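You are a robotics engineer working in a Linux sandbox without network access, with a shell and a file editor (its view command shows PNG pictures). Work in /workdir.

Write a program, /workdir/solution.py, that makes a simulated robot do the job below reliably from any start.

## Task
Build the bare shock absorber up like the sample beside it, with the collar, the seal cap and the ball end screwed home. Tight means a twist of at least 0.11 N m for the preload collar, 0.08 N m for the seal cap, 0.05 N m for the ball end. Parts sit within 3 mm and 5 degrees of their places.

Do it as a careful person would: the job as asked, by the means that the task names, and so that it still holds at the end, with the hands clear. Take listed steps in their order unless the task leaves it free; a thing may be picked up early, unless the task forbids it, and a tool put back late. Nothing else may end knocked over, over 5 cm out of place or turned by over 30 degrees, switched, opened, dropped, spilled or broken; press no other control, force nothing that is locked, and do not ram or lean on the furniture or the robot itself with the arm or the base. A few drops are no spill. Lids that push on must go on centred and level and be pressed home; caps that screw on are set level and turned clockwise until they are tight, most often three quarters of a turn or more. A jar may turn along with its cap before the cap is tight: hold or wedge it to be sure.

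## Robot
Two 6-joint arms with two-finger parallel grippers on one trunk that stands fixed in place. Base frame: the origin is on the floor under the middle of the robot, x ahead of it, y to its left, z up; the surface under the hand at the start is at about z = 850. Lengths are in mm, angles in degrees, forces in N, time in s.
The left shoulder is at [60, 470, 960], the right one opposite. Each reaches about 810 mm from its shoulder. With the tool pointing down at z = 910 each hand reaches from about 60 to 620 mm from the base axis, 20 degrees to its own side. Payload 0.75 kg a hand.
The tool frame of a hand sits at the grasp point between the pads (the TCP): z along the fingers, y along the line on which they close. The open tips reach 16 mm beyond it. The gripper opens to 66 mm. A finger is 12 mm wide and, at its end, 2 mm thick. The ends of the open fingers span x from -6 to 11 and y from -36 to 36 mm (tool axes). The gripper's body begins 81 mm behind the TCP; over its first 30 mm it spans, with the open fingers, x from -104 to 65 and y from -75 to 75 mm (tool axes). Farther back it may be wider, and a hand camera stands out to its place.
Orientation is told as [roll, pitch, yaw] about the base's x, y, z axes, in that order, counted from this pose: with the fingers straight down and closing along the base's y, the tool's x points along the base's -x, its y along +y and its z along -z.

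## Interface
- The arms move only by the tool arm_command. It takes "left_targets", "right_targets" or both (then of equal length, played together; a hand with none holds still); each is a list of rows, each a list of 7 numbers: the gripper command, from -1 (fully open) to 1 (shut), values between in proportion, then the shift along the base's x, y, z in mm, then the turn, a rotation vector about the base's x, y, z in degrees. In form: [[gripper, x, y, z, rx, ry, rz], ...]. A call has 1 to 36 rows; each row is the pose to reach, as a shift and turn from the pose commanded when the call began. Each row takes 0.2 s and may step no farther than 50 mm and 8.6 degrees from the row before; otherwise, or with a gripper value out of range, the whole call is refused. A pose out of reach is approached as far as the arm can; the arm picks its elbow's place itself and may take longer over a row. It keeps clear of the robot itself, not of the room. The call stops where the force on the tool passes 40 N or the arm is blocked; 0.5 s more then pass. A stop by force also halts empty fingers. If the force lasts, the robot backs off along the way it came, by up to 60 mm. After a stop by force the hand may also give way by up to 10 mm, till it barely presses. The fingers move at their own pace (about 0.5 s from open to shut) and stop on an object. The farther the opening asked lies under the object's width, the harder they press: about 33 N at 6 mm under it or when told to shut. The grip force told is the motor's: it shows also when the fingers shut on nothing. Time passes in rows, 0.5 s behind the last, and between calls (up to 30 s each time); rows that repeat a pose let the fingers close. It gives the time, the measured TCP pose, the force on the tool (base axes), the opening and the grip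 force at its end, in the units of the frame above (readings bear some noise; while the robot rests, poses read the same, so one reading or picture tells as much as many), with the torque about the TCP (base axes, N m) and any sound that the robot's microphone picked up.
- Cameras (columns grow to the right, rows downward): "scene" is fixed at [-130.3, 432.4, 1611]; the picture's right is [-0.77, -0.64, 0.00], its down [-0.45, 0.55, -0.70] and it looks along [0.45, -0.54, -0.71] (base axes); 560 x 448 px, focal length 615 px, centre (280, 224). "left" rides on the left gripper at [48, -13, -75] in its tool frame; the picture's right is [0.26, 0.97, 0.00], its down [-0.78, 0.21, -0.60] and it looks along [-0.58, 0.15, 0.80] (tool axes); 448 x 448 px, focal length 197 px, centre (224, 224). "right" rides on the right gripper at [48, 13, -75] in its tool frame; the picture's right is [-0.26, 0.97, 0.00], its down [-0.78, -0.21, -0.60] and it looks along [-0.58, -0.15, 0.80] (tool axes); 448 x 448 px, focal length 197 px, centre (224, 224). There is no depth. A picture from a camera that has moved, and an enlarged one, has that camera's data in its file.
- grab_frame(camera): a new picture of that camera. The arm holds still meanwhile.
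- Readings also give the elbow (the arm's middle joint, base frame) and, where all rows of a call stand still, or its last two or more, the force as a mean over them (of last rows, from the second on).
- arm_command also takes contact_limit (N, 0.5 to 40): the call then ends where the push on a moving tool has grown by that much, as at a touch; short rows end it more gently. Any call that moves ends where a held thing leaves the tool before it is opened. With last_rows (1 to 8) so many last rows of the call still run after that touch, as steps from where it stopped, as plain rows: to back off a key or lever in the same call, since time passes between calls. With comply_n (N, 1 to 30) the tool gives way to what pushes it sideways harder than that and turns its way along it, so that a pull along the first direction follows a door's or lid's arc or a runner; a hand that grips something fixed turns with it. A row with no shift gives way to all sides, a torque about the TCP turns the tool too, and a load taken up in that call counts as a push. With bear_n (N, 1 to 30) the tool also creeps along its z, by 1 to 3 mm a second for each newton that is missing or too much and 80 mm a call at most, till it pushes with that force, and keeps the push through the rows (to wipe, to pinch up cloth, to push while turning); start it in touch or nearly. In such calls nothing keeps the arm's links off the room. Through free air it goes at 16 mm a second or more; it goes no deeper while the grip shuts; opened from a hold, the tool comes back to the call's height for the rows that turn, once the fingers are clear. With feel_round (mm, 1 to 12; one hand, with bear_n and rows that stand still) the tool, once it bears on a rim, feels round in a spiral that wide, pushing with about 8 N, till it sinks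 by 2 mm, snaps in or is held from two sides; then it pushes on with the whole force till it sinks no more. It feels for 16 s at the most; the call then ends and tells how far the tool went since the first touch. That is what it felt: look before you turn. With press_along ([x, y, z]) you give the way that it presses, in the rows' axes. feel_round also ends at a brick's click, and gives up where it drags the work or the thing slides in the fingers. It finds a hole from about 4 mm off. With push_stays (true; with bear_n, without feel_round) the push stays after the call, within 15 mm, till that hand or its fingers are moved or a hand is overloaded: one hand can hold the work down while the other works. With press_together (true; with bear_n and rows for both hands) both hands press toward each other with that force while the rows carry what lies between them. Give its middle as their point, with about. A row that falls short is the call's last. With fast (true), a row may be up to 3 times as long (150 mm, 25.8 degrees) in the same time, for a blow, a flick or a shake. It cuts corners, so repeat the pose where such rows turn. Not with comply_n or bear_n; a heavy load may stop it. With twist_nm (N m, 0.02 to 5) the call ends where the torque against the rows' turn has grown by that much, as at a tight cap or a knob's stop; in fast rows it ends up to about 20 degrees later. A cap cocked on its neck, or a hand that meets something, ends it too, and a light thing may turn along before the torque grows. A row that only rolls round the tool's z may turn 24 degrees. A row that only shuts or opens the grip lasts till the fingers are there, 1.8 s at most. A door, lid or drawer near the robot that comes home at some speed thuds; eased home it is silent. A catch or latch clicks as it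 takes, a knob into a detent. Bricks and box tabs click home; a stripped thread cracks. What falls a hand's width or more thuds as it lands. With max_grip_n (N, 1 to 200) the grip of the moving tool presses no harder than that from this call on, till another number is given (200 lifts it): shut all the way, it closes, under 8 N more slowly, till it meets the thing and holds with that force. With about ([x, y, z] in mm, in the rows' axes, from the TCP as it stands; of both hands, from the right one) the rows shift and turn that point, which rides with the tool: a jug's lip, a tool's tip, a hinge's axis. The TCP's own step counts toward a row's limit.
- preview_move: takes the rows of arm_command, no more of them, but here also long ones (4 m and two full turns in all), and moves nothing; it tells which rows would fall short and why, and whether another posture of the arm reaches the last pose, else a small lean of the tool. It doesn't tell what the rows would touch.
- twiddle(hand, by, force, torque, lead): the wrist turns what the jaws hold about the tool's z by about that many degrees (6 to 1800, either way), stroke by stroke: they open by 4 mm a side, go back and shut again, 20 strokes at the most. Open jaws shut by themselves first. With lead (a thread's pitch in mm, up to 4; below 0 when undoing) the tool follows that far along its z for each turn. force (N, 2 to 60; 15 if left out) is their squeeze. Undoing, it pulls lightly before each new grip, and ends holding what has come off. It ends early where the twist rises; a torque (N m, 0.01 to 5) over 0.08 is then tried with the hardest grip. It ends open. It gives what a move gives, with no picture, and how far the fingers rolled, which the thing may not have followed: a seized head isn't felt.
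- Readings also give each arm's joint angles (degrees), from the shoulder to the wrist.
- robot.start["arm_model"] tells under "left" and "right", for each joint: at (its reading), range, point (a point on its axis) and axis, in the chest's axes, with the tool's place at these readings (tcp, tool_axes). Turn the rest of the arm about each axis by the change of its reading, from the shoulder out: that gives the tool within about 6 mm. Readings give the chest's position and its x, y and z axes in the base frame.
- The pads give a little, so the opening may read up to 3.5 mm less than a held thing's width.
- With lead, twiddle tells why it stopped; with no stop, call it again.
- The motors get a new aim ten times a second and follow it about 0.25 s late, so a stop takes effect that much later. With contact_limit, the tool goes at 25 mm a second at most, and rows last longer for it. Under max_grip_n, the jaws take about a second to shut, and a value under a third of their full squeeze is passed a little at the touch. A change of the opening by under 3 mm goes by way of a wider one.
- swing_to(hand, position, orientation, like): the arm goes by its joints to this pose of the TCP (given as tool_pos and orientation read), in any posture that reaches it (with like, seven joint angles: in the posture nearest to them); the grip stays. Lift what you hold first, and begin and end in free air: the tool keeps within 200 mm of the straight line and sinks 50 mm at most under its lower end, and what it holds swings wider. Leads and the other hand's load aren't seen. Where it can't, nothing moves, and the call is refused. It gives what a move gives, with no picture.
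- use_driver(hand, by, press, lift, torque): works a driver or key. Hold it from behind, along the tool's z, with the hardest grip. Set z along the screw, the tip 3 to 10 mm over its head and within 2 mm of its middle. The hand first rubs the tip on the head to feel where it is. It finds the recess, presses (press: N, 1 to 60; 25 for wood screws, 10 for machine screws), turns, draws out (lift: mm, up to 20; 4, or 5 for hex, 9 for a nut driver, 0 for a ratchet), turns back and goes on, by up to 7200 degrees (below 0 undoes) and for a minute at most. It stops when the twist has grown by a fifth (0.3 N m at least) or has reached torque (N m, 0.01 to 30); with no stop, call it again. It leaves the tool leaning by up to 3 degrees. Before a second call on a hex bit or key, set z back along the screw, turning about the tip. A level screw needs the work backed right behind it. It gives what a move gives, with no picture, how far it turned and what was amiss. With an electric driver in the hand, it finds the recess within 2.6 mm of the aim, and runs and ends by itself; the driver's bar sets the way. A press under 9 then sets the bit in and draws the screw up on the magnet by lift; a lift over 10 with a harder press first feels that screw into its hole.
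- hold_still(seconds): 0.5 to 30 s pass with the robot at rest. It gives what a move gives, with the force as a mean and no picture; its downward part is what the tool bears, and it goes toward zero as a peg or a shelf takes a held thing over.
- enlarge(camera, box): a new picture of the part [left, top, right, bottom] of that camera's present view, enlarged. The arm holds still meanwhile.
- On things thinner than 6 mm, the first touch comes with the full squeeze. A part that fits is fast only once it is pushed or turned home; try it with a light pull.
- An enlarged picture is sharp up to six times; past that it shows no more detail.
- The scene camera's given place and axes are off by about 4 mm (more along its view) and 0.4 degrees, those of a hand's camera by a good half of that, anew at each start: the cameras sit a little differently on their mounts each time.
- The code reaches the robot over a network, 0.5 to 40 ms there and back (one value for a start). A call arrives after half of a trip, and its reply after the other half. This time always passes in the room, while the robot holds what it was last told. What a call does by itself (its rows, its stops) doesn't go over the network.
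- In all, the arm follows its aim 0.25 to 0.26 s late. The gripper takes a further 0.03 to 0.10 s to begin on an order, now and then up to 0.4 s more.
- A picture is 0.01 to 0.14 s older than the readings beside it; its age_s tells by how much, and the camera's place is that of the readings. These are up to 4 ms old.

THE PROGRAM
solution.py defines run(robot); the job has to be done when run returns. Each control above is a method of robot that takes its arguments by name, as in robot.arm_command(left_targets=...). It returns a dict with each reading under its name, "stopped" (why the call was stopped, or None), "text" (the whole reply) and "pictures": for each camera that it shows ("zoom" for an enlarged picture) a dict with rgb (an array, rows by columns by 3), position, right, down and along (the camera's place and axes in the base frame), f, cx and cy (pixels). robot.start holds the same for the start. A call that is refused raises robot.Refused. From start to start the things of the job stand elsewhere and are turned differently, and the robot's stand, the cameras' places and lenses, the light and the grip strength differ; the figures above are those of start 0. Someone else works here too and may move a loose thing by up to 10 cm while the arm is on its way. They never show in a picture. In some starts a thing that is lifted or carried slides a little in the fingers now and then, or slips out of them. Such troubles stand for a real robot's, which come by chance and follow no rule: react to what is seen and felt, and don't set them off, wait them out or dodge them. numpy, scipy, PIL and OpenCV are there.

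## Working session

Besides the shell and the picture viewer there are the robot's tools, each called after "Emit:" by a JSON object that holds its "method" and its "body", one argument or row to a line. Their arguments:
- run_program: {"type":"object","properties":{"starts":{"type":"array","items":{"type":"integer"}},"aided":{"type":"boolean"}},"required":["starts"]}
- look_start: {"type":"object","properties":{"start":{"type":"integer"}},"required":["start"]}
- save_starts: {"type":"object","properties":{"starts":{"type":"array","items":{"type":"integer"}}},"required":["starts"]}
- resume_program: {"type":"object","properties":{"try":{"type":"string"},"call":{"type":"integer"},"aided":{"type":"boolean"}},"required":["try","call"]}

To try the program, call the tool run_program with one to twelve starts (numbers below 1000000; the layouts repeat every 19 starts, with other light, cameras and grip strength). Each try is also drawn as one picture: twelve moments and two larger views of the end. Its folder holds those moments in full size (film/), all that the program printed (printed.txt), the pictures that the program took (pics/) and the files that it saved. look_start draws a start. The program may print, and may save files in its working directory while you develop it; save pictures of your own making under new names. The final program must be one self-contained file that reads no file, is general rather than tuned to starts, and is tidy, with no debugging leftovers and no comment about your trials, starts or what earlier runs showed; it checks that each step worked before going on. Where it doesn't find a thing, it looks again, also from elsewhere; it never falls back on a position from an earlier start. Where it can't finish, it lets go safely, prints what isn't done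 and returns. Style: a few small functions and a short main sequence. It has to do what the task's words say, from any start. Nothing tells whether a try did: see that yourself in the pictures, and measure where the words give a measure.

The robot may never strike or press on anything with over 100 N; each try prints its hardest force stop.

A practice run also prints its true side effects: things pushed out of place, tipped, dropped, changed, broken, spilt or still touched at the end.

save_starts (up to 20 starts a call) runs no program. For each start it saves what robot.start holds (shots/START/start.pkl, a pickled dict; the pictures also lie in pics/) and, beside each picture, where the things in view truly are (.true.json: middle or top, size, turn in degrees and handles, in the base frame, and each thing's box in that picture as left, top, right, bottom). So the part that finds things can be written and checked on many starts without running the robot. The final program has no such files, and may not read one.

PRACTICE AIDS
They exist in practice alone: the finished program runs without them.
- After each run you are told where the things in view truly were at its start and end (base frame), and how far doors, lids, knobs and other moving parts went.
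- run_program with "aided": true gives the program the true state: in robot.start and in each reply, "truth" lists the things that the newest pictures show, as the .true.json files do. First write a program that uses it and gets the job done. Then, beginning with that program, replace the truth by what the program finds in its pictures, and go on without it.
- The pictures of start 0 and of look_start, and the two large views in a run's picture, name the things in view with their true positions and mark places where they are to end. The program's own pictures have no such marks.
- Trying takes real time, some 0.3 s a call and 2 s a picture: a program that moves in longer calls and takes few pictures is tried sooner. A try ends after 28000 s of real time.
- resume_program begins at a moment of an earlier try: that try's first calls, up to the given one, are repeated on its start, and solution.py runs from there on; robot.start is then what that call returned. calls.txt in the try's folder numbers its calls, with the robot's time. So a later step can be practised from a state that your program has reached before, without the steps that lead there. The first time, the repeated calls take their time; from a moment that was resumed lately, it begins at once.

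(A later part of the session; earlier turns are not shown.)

```bash
cd /workdir && cp -r src src_bak26 && cd dev && python rise.py '026*' | awk '/^bump/{f=1} /^shock/{f=0} f'; awk '/TAKE seal/{f=1} /SCREW seal/{exit} f' ../runs/026_start309/log.txt | grep -v 'likely\|far \|SCAN' | cut -c1-200 | head -110
```

```text
bump stop
  tips 1.6 (z -0.3) Fz   1 lean  -0 w 12.2 g 25  rise   0.7 rot   0.1   0.4 share 0.84 026_start417
  tips 2.2 (z 0.0) Fz   4 lean  -0 w 12.8 g 32  rise   1.8 rot  -6.6   0.2 share 0.83 026_start408
  tips 2.6 (z -0.8) Fz  -0 lean  -0 w 12.5 g 33  rise   1.6 rot  -2.7   0.6 share 0.80 026_start403
  tips 3.2 (z -1.8) Fz   2 lean  -0 w 13.0 g 33  rise   1.3 rot   8.3   1.3 share 0.85 026_start408
  tips 3.5 (z -0.4) Fz   2 lean  -0 w 13.2 g 19  rise   1.4 rot  -2.7   0.1 share 0.79 026_start400
  tips 3.7 (z -1.4) Fz   3 lean  24 w 12.8 g 28  rise   1.1 rot   2.5   0.3 share 0.70 026_start309
  tips 3.7 (z -0.6) Fz   0 lean  -0 w 12.8 g 33  rise   1.9 rot   2.5   0.2 share 0.81 026_start412
  tips 3.9 (z -1.0) Fz  -0 lean  -0 w 12.2 g 33  rise   1.7 rot  -2.1   0.1 share 0.80 026_start407
  tips 4.0 (z -0.9) Fz   2 lean  -0 w 12.2 g 33  rise   1.5 rot   2.0   0.2 share 0.84 026_start211
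  tips 4.5 (z -0.8) Fz  -0 lean   8 w 12.9 g 20  rise   0.7 rot   0.5   0.8 share 0.82 026_start215
  tips 5.1 (z -0.2) Fz   1 lean  -8 w 13.2 g 21  rise   2.1 rot  -3.4   0.1 share 0.86 026_start399
  tips 6.3 (z -1.0) Fz  -0 lean  -0 w 12.6 g 21  rise   1.5 rot  -3.0  -0.2 share 0.77 026_start410
  tips 7.6 (z -0.1) Fz   0 lean -16 w 12.5 g 33  rise   2.3 rot  -4.5  -0.3 share 0.77 026_start402
 354.1 TAKE seal cap call 255
 354.1 GRASP seal cap left yaw -50 lean -16 direct True
 358.8   open 66 l tips [ 59.34 192.62 206.11] tilt 0.5 F [-10.   6.  -6.] w 66.0 g 0.1
 358.8     like 0.72 colour 1.00 ok [509.55 220.65 849.91] spin -0 true [505.0, 222.0, 856.0] yaw -178.0 tilt 0 age 0
 367.9  [57] table seal cap share 0.84 off [ 1.3  -1.66 -0.95  0.05 -0.01  0.  ] doubt [3.  3.  1.5 0.2 0.2 0.1]
 367.9     like 0.91 colour 0.81 ok [510.85 218.99 849.05] spin 0 true [505.0, 222.0, 856.0] yaw -178.0 tilt 0 age 0
 372.4   settled [-0.48 -0.59  1.06]
 373.4   settled [-0.95  0.65 -0.45]
 374.5   open 0 l tips [ 82.93 189.34   3.95] tilt 16.1 F [-1.  0.  0.] w 17.8 g 28.3
 374.5 PUT ON seal cap call 268
 377.6  [58] stand share 0.84 off [ 0.39 -0.32 -0.17  0.05 -0.06 -0.03] doubt [4.  4.  4.  0.8 0.8 0.8]
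 377.6  [59] held seal cap share 0.91 off [-0.11 -0.02  0.61  0.12  0.03 -0.  ] doubt [1.5  0.7  1.5  2.   2.   0.03]
 377.6     like 0.95 colour 0.73 ok [ 431.8    24.93 1022.03] spin -50 true [425.0, 28.0, 1028.0] yaw -177.0 tilt 0 age 0
 377.6  [60] held seal cap share 0.91 off [-0.04 -0.    0.57  0.19 -0.08  0.  ] doubt [ 5.   1.5  7.  15.  22.   0.1]
 377.6     like 0.93 colour 0.69 ok [ 431.86   24.89 1021.99] spin -50 true [425.0, 28.0, 1028.0] yaw -177.0 tilt 0 age 0
 377.6     grip [ 4.85 -0.02 21.16] [-15.96   0.06 -55.03] l tips [  3.22  -5.4  176.33] tilt 16.4 F [-8. 11. -5.] w 17.8 g 27.9 part [  0.74  -2.53 172.03]
 380.1  [61] held seal cap share 0.91 off [-0.03  0.    0.03  0.02  0.03  0.  ] doubt [1.5  0.7  1.5  2.   2.   0.03]
 380.1     like 0.95 colour 0.73 ok [433.42  26.19 984.22] spin -50 true [427.0, 29.0, 990.0] yaw -177.0 tilt 1 age 0
 380.1  [62] held seal cap share 0.93 off [ 0.03  0.02 -0.01  0.1  -0.05  0.  ] doubt [ 5.   1.5  7.  15.  22.   0.1]
 380.1     like 0.94 colour 0.81 ok [433.47  26.16 984.18] spin -50 true [427.0, 29.0, 990.0] yaw -177.0 tilt 1 age 0
 380.1     grip [ 4.87 -0.02 21.12] [-15.99   0.03 -55.02] l tips [  4.87  -4.22 138.45] tilt 15.7 F [  9. -12.   3.] w 17.8 g 28.7 part [  2.36  -1.27 134.22]
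 388.3   settled [0.15 0.09 0.97]
 390.3   touch to 124.3 l tips [  1.93   0.57 133.66] tilt 16.2 F [ 2. -1.  2.] w 17.8 g 28.0 part [ -0.54   3.5  129.4 ]
 392.4   touch to 113.7 l tips [  2.52  -0.28 129.64] tilt 16.8 F [ 3. -4. 10.] w 17.8 g 27.6 part [  0.05   2.6  125.34]
 396.8   touch to 111.7 l tips [  2.79  -0.54 129.7 ] tilt 17.8 F [ 7. -8.  7.] w 17.8 g 28.3 part [  0.38   2.28 125.33]
 402.0   touch to 109.7 l tips [  3.65  -1.56 129.65] tilt 17.5 F [ 7. -8.  6.] w 17.8 g 27.9 part [  1.24   1.3  125.3 ]
 402.0 TROUBLE in put_on : the seal cap does not go down
 402.9   open 0 l tips [  3.53  -1.47 129.64] tilt 17.5 F [ 6. -8.  7.] w 17.8 g 28.2 part [  1.12   1.38 125.29]
 402.9 PUT ON seal cap call 288
 405.5  [63] stand share 0.80 off [-0.07  0.17  0.35  0.    0.01  0.02] doubt [4.  4.  4.  0.8 0.8 0.8]
 405.5  [64] held seal cap share 0.88 off [ 0.09  0.04  0.23  0.24 -3.1   0.  ] doubt [1.5  0.7  1.5  2.   2.   0.03]
 405.5     like 0.94 colour 0.73 ok [ 431.27   31.23 1030.68] spin -19 true [424.0, 34.0, 1036.0] yaw -146.0 tilt 4 age 0
 405.5  [65] held seal cap share 0.93 off [ 0.18  0.05  0.22  0.36 -3.39 -0.  ] doubt [ 5.   1.5  7.  15.  22.   0.1]
 405.5     like 0.93 colour 0.77 ok [ 431.36   31.21 1030.67] spin -19 true [424.0, 34.0, 1036.0] yaw -146.0 tilt 4 age 0
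 405.5     grip [ 4.72  0.02 20.93] [-12.99  -0.18 -55.81] l tips [  3.7    2.54 184.75] tilt 16.9 F [-8. 11. -6.] w 17.8 g 27.6 part [  0.22   3.76 180.68]
 408.3  [66] held seal cap share 0.93 off [ 0.07  0.02 -0.1  -0.06 -0.    0.  ] doubt [1.5  0.7  1.5  2.   2.   0.03]
 408.3     like 0.94 colour 0.77 ok [427.88  26.38 988.85] spin -20 true [421.0, 29.0, 995.0] yaw -147.0 tilt 0 age 0
 408.3  [67] held seal cap share 0.93 off [ 0.17  0.02 -0.19  0.01 -0.13 -0.  ] doubt [ 5.   1.5  7.  15.  22.   0.1]
 408.3     like 0.93 colour 0.77 ok [427.97  26.35 988.76] spin -20 true [421.0, 29.0, 994.0] yaw -147.0 tilt 0 age 0
 408.3     grip [ 4.67  0.04 21.04] [-12.98  -0.12 -55.81] l tips [  0.47  -2.45 142.76] tilt 12.9 F [-0. -2.  4.] w 17.8 g 28.2 part [ -3.18  -1.08 138.85]
 411.7   settled [ 0.16 -0.35  0.02]
 413.7   touch to 124.3 l tips [  6.39  -0.23 129.31] tilt 13.3 F [  7. -10.   8.] w 17.8 g 28.0 part [  2.75   1.08 125.38]
 415.4   touch to 113.7 l tips [  6.61  -0.4  129.46] tilt 14.3 F [ 5. -6. 11.] w 17.8 g 28.1 part [  3.01   0.83 125.46]
 419.8   touch to 111.7 l tips [  7.88  -1.65 128.3 ] tilt 15.2 F [ 6. -9. 12.] w 17.8 g 28.1 part [  4.34  -0.45 124.24]
 424.8   touch to 109.7 l tips [  8.85  -2.33 127.87] tilt 15.1 F [ 1. -0.  7.] w 17.8 g 28.0 part [  5.3   -1.13 123.82]
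 424.8 TROUBLE in put_on : the seal cap does not go down
 425.7   open 0 l tips [  8.74  -2.01 127.86] tilt 15.0 F [ 0. -1.  6.] w 17.8 g 28.2 part [  5.18  -0.81 123.81]
 425.7 PUT ON seal cap call 303
 428.3  [68] stand share 0.83 off [-0.19  0.14 -0.28  0.    0.04 -0.04] doubt [4.  4.  4.  0.8 0.8 0.8]
 428.3  [69] held seal cap share 0.38 off [0.38 0.14 0.21 0.06 1.4  0.  ] doubt [1.5  0.7  1.5  2.   2.   0.03]
 428.3     like 0.70 colour 0.62 ok [ 435.24   29.01 1012.87] spin -50 true [428.0, 32.0, 1019.0] yaw -172.0 tilt 9 age 0
 428.3  [70] held seal cap share 0.91 off [-0.87 -0.02  0.96 -0.3   9.96 -0.  ] doubt [ 5.   1.5  7.  15.  22.   0.1]
 428.3     like 0.92 colour 0.58 ok [ 434.3    29.86 1013.59] spin -50 true [428.0, 32.0, 1019.0] yaw -172.0 tilt 9 age 0
 428.3 TROUBLE in see_held : the seal cap has tilted between the fingers
 428.3 TROUBLE in put_on : the seal cap has tilted between the fingers
 430.4   open 0 l tips [  6.28  -1.08 166.95] tilt 14.2 F [  8. -12.   4.] w 17.8 g 27.6 part [  3.25   2.5  163.89]
 430.4 PUT DOWN seal cap
 437.2   settled [-0.    0.33  0.26]
 438.2   settled [-0.38  0.07 -0.34]
 440.2   open 31 l tips [-86.56  53.25   4.3 ] tilt 22.8 F [-1.  0. -1.] w 31.8 g 0.1 part [-89.78  55.93   0.58]
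 440.2 TAKE seal cap call 313
 440.2 GRASP seal cap left yaw -40 lean -16 direct True
 445.4   open 66 l tips [-117.08   53.86  197.76] tilt 0.2 F [ 1. -2.  0.] w 65.8 g 0.1
 445.4     like 0.88 colour 1.00 ok [355.2   12.25 849.9 ] spin 142 true [349.0, 15.0, 864.0] yaw -39.0 tilt 0 age 0
 445.4     like 0.75 colour 0.92 ok [376.58 135.3  849.94] spin 0 true [370.0, 137.0, 855.0] yaw 58.0 tilt 0 age 0
 445.4     like 0.72 colour 1.00 ok [340.96  84.77 850.03] spin -0 true [335.0, 87.0, 856.0] yaw -162.0 tilt 0 age 0
 456.1  [74] table seal cap share 0.87 off [ 0.12 -1.28 -0.03  0.   -0.03  0.  ] doubt [3.  3.  1.5 0.2 0.2 0.1]
 456.1     like 0.93 colour 0.85 ok [341.08  83.49 849.97] spin 0 true [335.0, 87.0, 856.0] yaw -162.0 tilt 0 age 0
 457.8   settled [-0.8  -0.13 -2.11]
 458.8   settled [-0.43  0.56 -0.4 ]
 459.9   open 0 l tips [-87.2   52.85   4.44] tilt 16.2 F [-1. -0.  6.] w 17.8 g 28.0
 459.9 PUT ON seal cap call 325
 462.6  [75] stand share 0.84 off [ 0.2  -0.51  0.15 -0.11 -0.04  0.  ] doubt [4.  4.  4.  0.8 0.8 0.8]
 462.6  [76] held seal cap share 0.91 off [ 0.08  0.04  0.04  0.01 -0.01 -0.  ] doubt [1.5  0.7  1.5  2.   2.   0.03]
 462.6     like 0.95 colour 0.73 ok [ 433.51   30.05 1021.32] spin -50 true [427.0, 33.0, 1027.0] yaw -172.0 tilt 0 age 0
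 462.6  [77] held seal cap share 0.92 off [ 0.13  0.06  0.02  0.16 -0.09 -0.  ] doubt [ 5.   1.5  7.  15.  22.   0.1]
 462.6     like 0.93 colour 0.73 ok [ 433.57   30.02 1021.29] spin -50 true [427.0, 33.0, 1027.0] yaw -172.0 tilt 0 age 0
 462.6     grip [ 5.16  0.04 21.2 ] [-16.01  -0.26 -55.02] l tips [  5.08  -0.55 175.74] tilt 16.3 F [-8.  9. -4.] w 17.8 g 28.4 part [  2.46   2.58 171.32]
 465.4  [78] held seal cap share 0.91 off [-0.    0.01 -0.    0.05  0.02 -0.  ] doubt [1.5  0.7  1.5  2.   2.   0.03]
 465.4     like 0.96 colour 0.73 ok [433.16  30.64 984.56] spin -50 true [427.0, 33.0, 991.0] yaw -172.0 tilt 1 age 0
 465.4  [79] held seal cap share 0.91 off [ 0.03  0.03 -0.01  0.14 -0.04 -0.  ] doubt [ 5.   1.5  7.  15.  22.   0.1]
 465.4     like 0.94 colour 0.73 ok [433.2   30.62 984.55] spin -50 true [427.0, 33.0, 991.0] yaw -172.0 tilt 1 age 0
 465.4     grip [ 5.16  0.05 21.2 ] [-16.03  -0.32 -55.01] l tips [  4.77  -0.02 138.92] tilt 15.3 F [ 10. -11.   2.] w 17.8 g 28.0 part [  2.1    3.17 134.56]
 467.9   settled [ 0.08  0.01 -0.24]
 469.8   touch to 124.3 l tips [  2.36  -3.17 127.57] tilt 16.4 F [ 6. -5.  3.] w 17.8 g 28.3 part [ -0.27  -0.05 123.13]
 471.3   touch to 113.7 l tips [  2.18  -3.03 121.96] tilt 16.3 F [-1.  1.  2.] w 17.8 g 27.7 part [ -0.41   0.14 117.53]
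 473.3   touch to 103.2 l tips [  3.03  -3.35 109.8 ] tilt 16.5 F [ 2. -1.  2.] w 17.8 g 28.1 part [  0.42  -0.24 105.36]
 475.2   touch to 92.6 l tips [ 2.6  -3.8  99.92] tilt 16.7 F [ 2. -2.  2.] w 17.8 g 27.7 part [ 0.03 -0.66 95.46]
 477.2   touch to 82.0 l tips [ 2.24 -3.58 90.29] tilt 16.5 F [ 1. -0.  4.] w 17.8 g 28.0 part [-0.34 -0.44 85.85]
 478.1   open 28 l tips [ 1.56 -3.52 87.83] tilt 16.2 F [-3.  3.  0.] w 28.8 g 0.1 part [-1.05 -0.36 83.41]
 478.1 INSPECT seal cap
 481.8   open 66 l tips [-64.88   3.65 178.54] tilt 2.8 F [-4.  7. -3.] w 65.8 g 0.0
 481.8  [80] stand share 0.72 off [ 0.19  0.48  0.5  -0.02 -0.02  0.07] doubt [4.  4.  4.  0.8 0.8 0.8]
 481.8  [81] mounted seal cap share 0.81 off [0.14 0.08 1.21 0.05 0.17 0.  ] doubt [0.2 0.2 2.  0.5 0.5 0.1]
 481.8     like 0.85 colour 0.81 ok [431.2   27.55 933.21] spin -0 true [425.0, 30.0, 939.0] yaw -172.0 tilt 0 age 0
 481.8 GAP seal cap 2.7 true [425.0, 30.0, 939.0] yaw -172.0 tilt 0 age 0
```

```bash
cd /workdir && for s in 309 408 402; do echo == $s; awk '/TAKE bump/{f=1} /TAKE shock/{exit} f' runs/026_start$s/log.txt | grep -v 'likely\|far \|SCAN\|\] stand\|TROUBLE in put_on : the bump stop has' | grep -v 'like.*85[0-9]\.0\] yaw\|like.*88[0-9]\.0\] yaw\|like.*86[0-9]\.0\] yaw'| cut -c1-175 | head -52; done
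```

```text
== 309
 824.3 TAKE bump stop call 601
 824.3 GRASP bump stop left yaw -180 lean 24 direct True
 828.8   open 66 l tips [-77.65 103.13 200.62] tilt 0.1 F [ 6. -7.  4.] w 65.8 g 0.0
 843.4  [87] table bump stop share 0.91 off [ 0.11 -0.79 -1.35 -0.05  0.02  0.  ] doubt [3.  3.  1.5 0.2 0.2 0.1]
 845.0   settled [-0.39  0.71 -0.63]
 846.0   settled [ 0.62 -0.33 -0.21]
 847.1   open 0 l tips [-56.53 107.2    2.33] tilt 23.9 F [ 0. -0.  3.] w 12.8 g 28.5
 847.1 PUT ON bump stop call 612
 849.9  [89] held bump stop share 0.70 off [ 0.79  0.2   1.11  2.53  0.29 -0.  ] doubt [1.5  0.7  1.5  2.   2.   0.03]
 849.9     like 0.74 colour 1.00 ok [ 430.08   24.44 1020.68] spin -170 true [424.0, 27.0, 1028.0] yaw 65.0 tilt 6 age 0
 849.9  [90] held bump stop share 0.77 off [ 0.73  0.09  2.64  3.46 -0.05  0.01] doubt [ 5.   1.5  7.  15.  22.   0.1]
 849.9     like 0.80 colour 1.00 ok [ 430.09   24.61 1022.2 ] spin -169 true [424.0, 27.0, 1028.0] yaw 65.0 tilt 6 age 0
 849.9     grip [-0.4   0.2  20.72] [ 22.96  -2.76 -52.42] l tips [ -1.75  -2.9  173.22] tilt 24.9 F [-8. 12. -5.] w 12.9 g 28.5 part [ -0.98  -3.02 170.68]
 853.0  [91] held bump stop share 0.79 off [ 0.05 -0.09  1.25  0.53 -0.93 -0.  ] doubt [1.5  0.7  1.5  2.   2.   0.03]
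 853.0     like 0.76 colour 1.00 ok [429.63  26.75 989.95] spin -170 true [424.0, 29.0, 996.0] yaw 65.0 tilt 2 age 0
 853.0  [92] held bump stop share 0.84 off [ 0.03  0.29  1.18  2.55 -0.87 -0.01] doubt [ 5.   1.5  7.  15.  22.   0.1]
 853.0     like 0.77 colour 1.00 ok [429.7   26.39 989.87] spin -170 true [424.0, 29.0, 996.0] yaw 65.0 tilt 2 age 0
 853.0     grip [ 0.06  0.05 19.56] [ 23.81  -3.29 -52.02] l tips [ -2.06  -0.83 141.27] tilt 23.8 F [-4.  8. -1.] w 12.9 g 27.7 part [ -1.43  -0.71 139.95]
 856.4   settled [-0.07 -0.32 -0.8 ]
 858.4   touch to 124.0 l tips [  0.38  -1.42 134.29] tilt 25.6 F [ 4. -8. 10.] w 12.6 g 27.6 part [  1.05  -1.3  133.  ]
 862.6   touch to 122.0 l tips [  0.95  -2.36 134.12] tilt 25.7 F [ 4. -9. 11.] w 12.4 g 27.7 part [  1.63  -2.25 132.83]
 867.6   touch to 120.0 l tips [  2.29  -3.23 134.13] tilt 26.2 F [ 4. -9. 10.] w 12.4 g 27.3 part [  2.98  -3.12 132.84]
 867.6 TROUBLE in put_on : the bump stop does not go down
 868.5   open 0 l tips [  2.29  -3.23 134.13] tilt 26.2 F [ 5. -9. 10.] w 12.4 g 27.7 part [  2.98  -3.12 132.84]
 868.5 PUT ON bump stop call 626
 870.1  [94] held bump stop share 0.80 off [-0.21  0.29  0.82 -1.78 -0.38 -0.  ] doubt [1.5  0.7  1.5  2.   2.   0.03]
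 870.1     like 0.88 colour 1.00 ok [ 432.52   26.46 1016.09] spin -170 true [426.0, 29.0, 1022.0] yaw 63.0 tilt 0 age 0
 870.1  [95] held bump stop share 0.86 off [ 0.    0.08  0.5  -3.07 -1.46 -0.  ] doubt [ 5.   1.5  7.  15.  22.   0.1]
 870.1     like 0.87 colour 0.96 ok [ 432.29   26.61 1015.76] spin -170 true [426.0, 29.0, 1022.0] yaw 63.0 tilt 0 age 0
 870.1     grip [ 0.59  0.29 18.89] [ 24.18  -1.5  -51.93] l tips [  0.54  -0.88 166.54] tilt 26.6 F [ 3. -5. -1.] w 12.4 g 27.8 part [  1.46  -1.01 166.09]
 873.1  [96] held bump stop share 0.82 off [ 0.05 -0.03 -0.02 -0.19 -0.31  0.  ] doubt [1.5  0.7  1.5  2.   2.   0.03]
 873.1     like 0.89 colour 1.00 ok [429.41  26.75 990.95] spin -170 true [424.0, 29.0, 997.0] yaw 63.0 tilt 2 age 0
 873.1  [97] held bump stop share 0.92 off [ 0.24 -0.2  -0.25 -1.23 -1.25  0.  ] doubt [ 5.   1.5  7.  15.  22.   0.1]
 873.1     like 0.89 colour 1.00 ok [429.2   26.87 990.72] spin -170 true [424.0, 29.0, 997.0] yaw 63.0 tilt 2 age 0
 873.1     grip [ 0.54  0.26 18.88] [ 24.47  -1.31 -51.8 ] l tips [ -2.49  -0.62 141.44] tilt 24.9 F [ 0. -1.  4.] w 12.4 g 28.1 part [ -1.65  -0.72 140.95]
 883.2   settled [ 0.18 -0.12 -0.29]
 885.1   touch to 124.1 l tips [ -0.15  -0.54 132.22] tilt 25.7 F [ 4. -8.  8.] w 12.4 g 28.0 part [  0.7   -0.65 131.74]
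 889.1   touch to 122.1 l tips [ -0.94   0.09 121.28] tilt 25.2 F [  6. -10.   3.] w 12.4 g 27.9 part [ -0.09  -0.01 120.79]
 890.4   touch to 113.4 l tips [ -1.14   0.04 113.86] tilt 25.2 F [  6. -10.   2.] w 12.4 g 27.7 part [ -0.29  -0.06 113.38]
 892.2   touch to 102.6 l tips [ -1.05  -0.33 104.46] tilt 25.2 F [ 4. -9.  3.] w 12.4 g 28.2 part [ -0.21  -0.43 103.98]
 893.9   touch to 91.8 l tips [-0.87 -0.43 93.35] tilt 25.3 F [ 5. -7.  2.] w 12.4 g 27.7 part [-0.02 -0.53 92.86]
 895.7   open 23 l tips [-0.87 -0.86 93.16] tilt 25.3 F [ 1. -3.  1.] w 23.4 g 0.1 part [-0.02 -0.96 92.67]
 895.7 INSPECT bump stop
 904.0   open 66 l tips [-62.22   6.47 165.38] tilt 1.4 F [-6.  7. -4.] w 66.0 g 0.0
 904.0  [99] mounted bump stop share 0.51 off [ 0.06 -0.03 -0.07  0.2   0.07 -0.  ] doubt [0.2 0.2 2.  0.5 0.5 0.1]
 904.0     like 0.77 colour 0.92 ok [431.12  27.44 941.93] spin -0 true [425.0, 30.0, 947.0] yaw 63.0 tilt 0 age 0
 904.0 GAP bump stop -0.1 true [425.0, 30.0, 947.0] yaw 63.0 tilt 0 age 0
== 408
 443.0 TAKE bump stop call 335
 443.0 GRASP bump stop left yaw 30 lean -0 direct True
 447.9   open 66 l tips [ -5.78 203.15 204.75] tilt 0.7 F [ 6. -4.  2.] w 65.8 g 0.1
 456.8  [54] table bump stop share 0.75 off [ 0.52 -0.36 -1.83  0.    0.04 -0.  ] doubt [3.  3.  1.5 0.2 0.2 0.1]
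 458.4   settled [-0.04  0.44 -0.37]
 459.4   settled [0.03 0.16 0.47]
 460.5   open 0 l tips [ 24.24 204.46   1.39] tilt 0.3 F [-0. -0.  2.] w 13.0 g 32.6
 460.5 PUT ON bump stop call 346
 465.4  [56] held bump stop share 0.55 off [ 0.85 -0.44  0.95  2.3  -0.66 -0.  ] doubt [1.5  0.7  1.5  2.   2.   0.03]
 465.4     like 0.69 colour 0.92 ok [ 388.35   80.39 1019.9 ] spin -50 true [375.0, 81.0, 1026.0] yaw -129.0 tilt 9 age 0
 465.4  [57] held bump stop share 0.85 off [0.36 0.6  1.34 8.29 1.31 0.  ] doubt [ 5.   1.5  7.  15.  22.   0.1]
 465.4     like 0.71 colour 0.96 ok [ 388.83   81.43 1020.3 ] spin -50 true [375.0, 81.0, 1026.0] yaw -129.0 tilt 9 age 0
 465.4 TROUBLE in see_held : the bump stop has tilted between the fingers
 467.6   open 0 l tips [  2.25  -0.66 172.27] tilt 0.4 F [-6.  7. -4.] w 13.0 g 32.8 part [  1.4   1.3 170.4]
 467.6 PUT ON bump stop call 351
 467.6 PUT DOWN bump stop
 477.4   settled [-0.65  0.23 -1.92]
 481.2   settled [-0.53  1.11 -1.62]
 482.8   open 26 l tips [ -49.03 -130.83    4.8 ] tilt 9.7 F [ 5. -7. 10.] w 26.8 g 0.2 part [ -49.78 -128.98    2.79]
 482.8 TAKE bump stop call 362
 482.8 GRASP bump stop left yaw -60 lean -0 direct True
 487.7   open 66 l tips [ -82.79 -101.41  192.45] tilt 7.8 F [ 2. -1. -2.] w 66.0 g 0.1
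 496.4  [59] table bump stop share 0.83 off [ 0.07 -1.8   0.05 -0.01  0.02  0.  ] doubt [3.  3.  1.5 0.2 0.2 0.1]
 498.0   settled [-0.54  0.56  1.37]
 499.0   settled [-0.43  0.09  0.58]
 500.1   open 0 l tips [ -43.12 -127.91    2.24] tilt 0.2 F [  7. -13.   4.] w 12.8 g 32.4
 500.1 PUT ON bump stop call 372
 502.9  [61] held bump stop share 0.62 off [-0.12  0.67  0.94 -2.58  0.16 -0.  ] doubt [1.5  0.7  1.5  2.   2.   0.03]
 502.9     like 0.70 colour 0.96 ok [ 390.15   80.06 1017.26] spin -50 true [376.0, 81.0, 1024.0] yaw -135.0 tilt 7 age 0
 502.9  [62] held bump stop share 0.83 off [-0.62 -0.14  1.84 -6.61  0.21  0.  ] doubt [ 5.   1.5  7.  15.  22.   0.1]
 502.9     like 0.69 colour 0.96 ok [ 389.21   79.91 1018.15] spin -50 true [376.0, 81.0, 1024.0] yaw -135.0 tilt 7 age 0
 502.9 TROUBLE in see_held : the bump stop has tilted between the fingers
 504.9   open 0 l tips [  3.35  -1.65 168.17] tilt 0.7 F [  9. -10.   3.] w 12.8 g 33.0 part [  1.37   0.53 167.84]
 504.9 PUT ON bump stop call 377
 506.5  [64] held bump stop share 0.81 off [-0.09 -0.08  0.25  0.05 -0.11  0.  ] doubt [1.5  0.7  1.5  2.   2.   0.03]
 506.5     like 0.82 colour 0.96 ok [ 386.81   80.03 1023.02] spin -50 true [374.0, 80.0, 1029.0] yaw -135.0 tilt 0 age 0
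 506.5  [65] held bump stop share 0.82 off [-0.04 -0.05  0.15  0.15 -0.16 -0.  ] doubt [ 5.   1.5  7.  15.  22.   0.1]
 506.5     like 0.79 colour 0.96 ok [ 386.86   80.01 1022.92] spin -50 true [374.0, 80.0, 1029.0] yaw -135.0 tilt 0 age 0
 506.5     grip [ 3.04 -0.19 18.21] [  0.02   6.66 -56.91] l tips [  1.36  -2.1  173.16] tilt 6.5 F [  9. -11.   4.] w 12.8 g 33.1 part [ -0.72   0.11 173.02]
 509.2  [66] held bump stop share 0.82 off [-0.02 -0.02  0.03 -0.05  0.01  0.  ] doubt [1.5  0.7  1.5  2.   2.   0.03]
 509.2     like 0.78 colour 0.96 ok [387.57  80.28 996.33] spin -50 true [374.0, 81.0, 1002.0] yaw -135.0 tilt 0 age 0
 509.2  [67] held bump stop share 0.79 off [ 0.05  0.02 -0.14  0.04  0.02 -0.  ] doubt [ 5.   1.5  7.  15.  22.   0.1]
 509.2     like 0.78 colour 0.96 ok [387.65  80.25 996.16] spin -50 true [374.0, 81.0, 1002.0] yaw -135.0 tilt 0 age 0
 509.2     grip [ 3.06 -0.21 18.18] [  0.01   6.71 -56.91] l tips [  2.16  -1.85 146.45] tilt 6.8 F [ 7. -7.  2.] w 12.5 g 32.5 part [  0.04   0.36 146.33]
 510.9   settled [ 0.25 -0.09 -1.73]
 513.1   touch to 124.2 l tips [  2.33  -2.41 121.34] tilt 6.8 F [ 5. -5.  3.] w 12.5 g 32.6 part [  0.22  -0.19 121.23]
 514.6   touch to 113.5 l tips [  2.61  -2.67 113.82] tilt 6.7 F [ 1. -2.  3.] w 12.5 g 33.0 part [  0.5   -0.45 113.71]
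 516.4   touch to 102.8 l tips [  2.56  -2.65 103.46] tilt 6.8 F [ 2. -2.  4.] w 12.5 g 32.9 part [  0.46  -0.43 103.34]
 518.2   touch to 92.1 l tips [ 2.89 -2.69 93.67] tilt 6.8 F [ 2. -1.  4.] w 12.2 g 33.1 part [ 0.78 -0.47 93.54]
 519.3   open 23 l tips [ 4.73 -1.06 94.2 ] tilt 6.9 F [-2.  4.  3.] w 23.0 g 0.1 part [ 2.62  1.16 94.07]
 519.3 INSPECT bump stop
 522.8   open 66 l tips [-59.84  -0.27 169.29] tilt 0.1 F [ 6. -9.  3.] w 66.0 g 0.0
== 402
 459.4 TAKE bump stop call 346
 459.4 GRASP bump stop left yaw -70 lean -16 direct True
 464.0   open 66 l tips [ -76.49 -183.64  193.64] tilt 14.2 F [-4. 11. -4.] w 66.1 g 0.0
 472.8  [57] table bump stop share 0.88 off [-0.63 -1.92 -0.08  0.04  0.   -0.  ] doubt [3.  3.  1.5 0.2 0.2 0.1]
 475.1   settled [-0.76  0.76 -1.62]
 478.8   settled [-0.12  0.37 -1.76]
 480.0   open 0 l tips [ -31.6  -234.61    7.55] tilt 15.8 F [-2.  4.  0.] w 12.5 g 32.9
 480.0 PUT ON bump stop call 360
 483.3  [59] held bump stop share 0.77 off [ 1.57  0.06  2.29 -4.5  -0.35 -0.  ] doubt [1.5  0.7  1.5  2.   2.   0.03]
 483.3     like 0.84 colour 1.00 ok [ 321.64  131.13 1022.75] spin -51 true [325.0, 129.0, 1028.0] yaw 34.0 tilt 6 age 0
 483.3  [60] held bump stop share 0.87 off [ 1.53 -0.3   2.41 -6.39 -0.67 -0.  ] doubt [ 5.   1.5  7.  15.  22.   0.1]
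 483.3     like 0.87 colour 1.00 ok [ 321.34  130.94 1022.87] spin -51 true [325.0, 129.0, 1028.0] yaw 34.0 tilt 6 age 0
 483.3 TROUBLE in see_held : the bump stop has tilted between the fingers
 485.6   open 0 l tips [  2.54  -5.06 178.08] tilt 15.7 F [ 4. -5.  1.] w 12.2 g 33.2 part [ -0.17  -2.14 172.86]
 485.6 PUT ON bump stop call 365
 487.2  [62] held bump stop share 0.87 off [-0.12 -0.06  0.15  0.05 -0.   -0.  ] doubt [1.5  0.7  1.5  2.   2.   0.03]
 487.2     like 0.87 colour 1.00 ok [ 322.02  133.21 1024.02] spin -50 true [325.0, 130.0, 1029.0] yaw 34.0 tilt 1 age 0
 487.2  [63] held bump stop share 0.86 off [-0.03 -0.03  0.06  0.13  0.04  0.  ] doubt [ 5.   1.5  7.  15.  22.   0.1]
 487.2     like 0.87 colour 1.00 ok [ 322.1   133.16 1023.93] spin -50 true [325.0, 130.0, 1030.0] yaw 34.0 tilt 1 age 0
 487.2     grip [ 5.32 -0.33 21.86] [-14.8    6.5  -54.97] l tips [  3.07  -3.48 179.08] tilt 16.7 F [-3.  6. -2.] w 12.2 g 33.6 part [  0.61  -0.17 174.02]
 489.6  [64] held bump stop share 0.88 off [-0.03 -0.01  0.03  0.05  0.01  0.  ] doubt [1.5  0.7  1.5  2.   2.   0.03]
 489.6     like 0.87 colour 1.00 ok [320.9  134.56 990.14] spin -50 true [324.0, 132.0, 996.0] yaw 34.0 tilt 1 age 0
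 489.6  [65] held bump stop share 0.85 off [ 0.05  0.02 -0.05  0.09  0.02 -0.  ] doubt [ 5.   1.5  7.  15.  22.   0.1]
 489.6     like 0.87 colour 1.00 ok [320.98 134.52 990.06] spin -50 true [324.0, 132.0, 996.0] yaw 34.0 tilt 1 age 0
 489.6     grip [ 5.34 -0.34 21.82] [-14.81   6.45 -54.98] l tips [  1.99  -2.23 145.1 ] tilt 16.3 F [ 1. -0.  2.] w 12.2 g 32.2 part [ -0.5    1.18 140.14]
 495.8   settled [-0.33 -0.26  1.4 ]
 497.8   touch to 123.8 l tips [  2.82  -3.73 131.61] tilt 17.1 F [ 2. -2.  5.] w 12.2 g 33.2 part [  0.4   -0.37 126.58]
 499.7   touch to 112.7 l tips [  2.86  -3.85 119.8 ] tilt 17.0 F [ 4. -4.  6.] w 12.2 g 33.0 part [  0.39  -0.53 114.77]
 501.6   touch to 101.6 l tips [  3.03  -3.83 107.83] tilt 16.8 F [ 3. -3.  4.] w 12.2 g 33.2 part [  0.55  -0.51 102.81]
 503.4   touch to 90.5 l tips [ 3.02 -3.75 97.17] tilt 16.8 F [ 3. -3.  4.] w 12.2 g 32.8 part [ 0.51 -0.44 92.16]
 504.5   open 23 l tips [ 1.38 -0.9  92.82] tilt 15.9 F [1. 0. 2.] w 23.2 g 0.1 part [-1.18  2.48 87.88]
 504.5 INSPECT bump stop
 508.2   open 66 l tips [-60.47  -0.33 170.74] tilt 0.4 F [-1.  3. -2.] w 66.1 g 0.1
 508.2  [67] mounted bump stop share 0.55 off [ 0.07  0.22  0.01 -0.3   0.04  0.  ] doubt [0.2 0.2 2.  0.5 0.5 0.1]
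 508.2     like 0.79 colour 0.92 ok [321.47 133.6  942.01] spin -0 true [325.0, 130.0, 947.0] yaw 35.0 tilt 0 age 0
 508.2 GAP bump stop 0.0 true [325.0, 130.0, 947.0] yaw 35.0 tilt 0 age 0
```

```bash
cd /workdir; ls; cat mk.sh mkvis.sh; wc -l src/*.py; ls runs | tail -20
```

```text
dev
mk.sh
mkvis.sh
pics
runs
shots
solution.py
src
src_bak22
src_bak24
src_bak26
src_v1
start0
#!/bin/bash
cd /workdir; cat src/a_geometry.py src/b_shapes.py src/c_vision.py src/d_arm.py src/e_plan.py src/f_bench.py src/g_see.py src/h_job.py src/z_dev.py "$@" > solution.py; python3 -c "import solution"
cd /workdir; cat src/a_geometry.py src/b_shapes.py src/c_vision.py src/d_arm.py src/e_plan.py src/f_bench.py src/g_see.py src/h_job.py > dev/vis.py
   77 src/a_geometry.py
  187 src/b_shapes.py
  164 src/c_vision.py
  246 src/d_arm.py
  112 src/e_plan.py
   37 src/exp1.py
   25 src/exp2.py
   46 src/exp3.py
   11 src/exp4.py
   29 src/exp5.py
   42 src/f_bench.py
  146 src/g_see.py
  291 src/h_job.py
   31 src/run.py
  100 src/z_dev.py
 1544 total
024_start305
024_start309
024_start311
024_start314
024_start318
024_start320
024_start321
025_start320
026_start211
026_start215
026_start309
026_start399
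026_start400
026_start402
026_start403
026_start407
026_start408
026_start410
026_start412
026_start417
```

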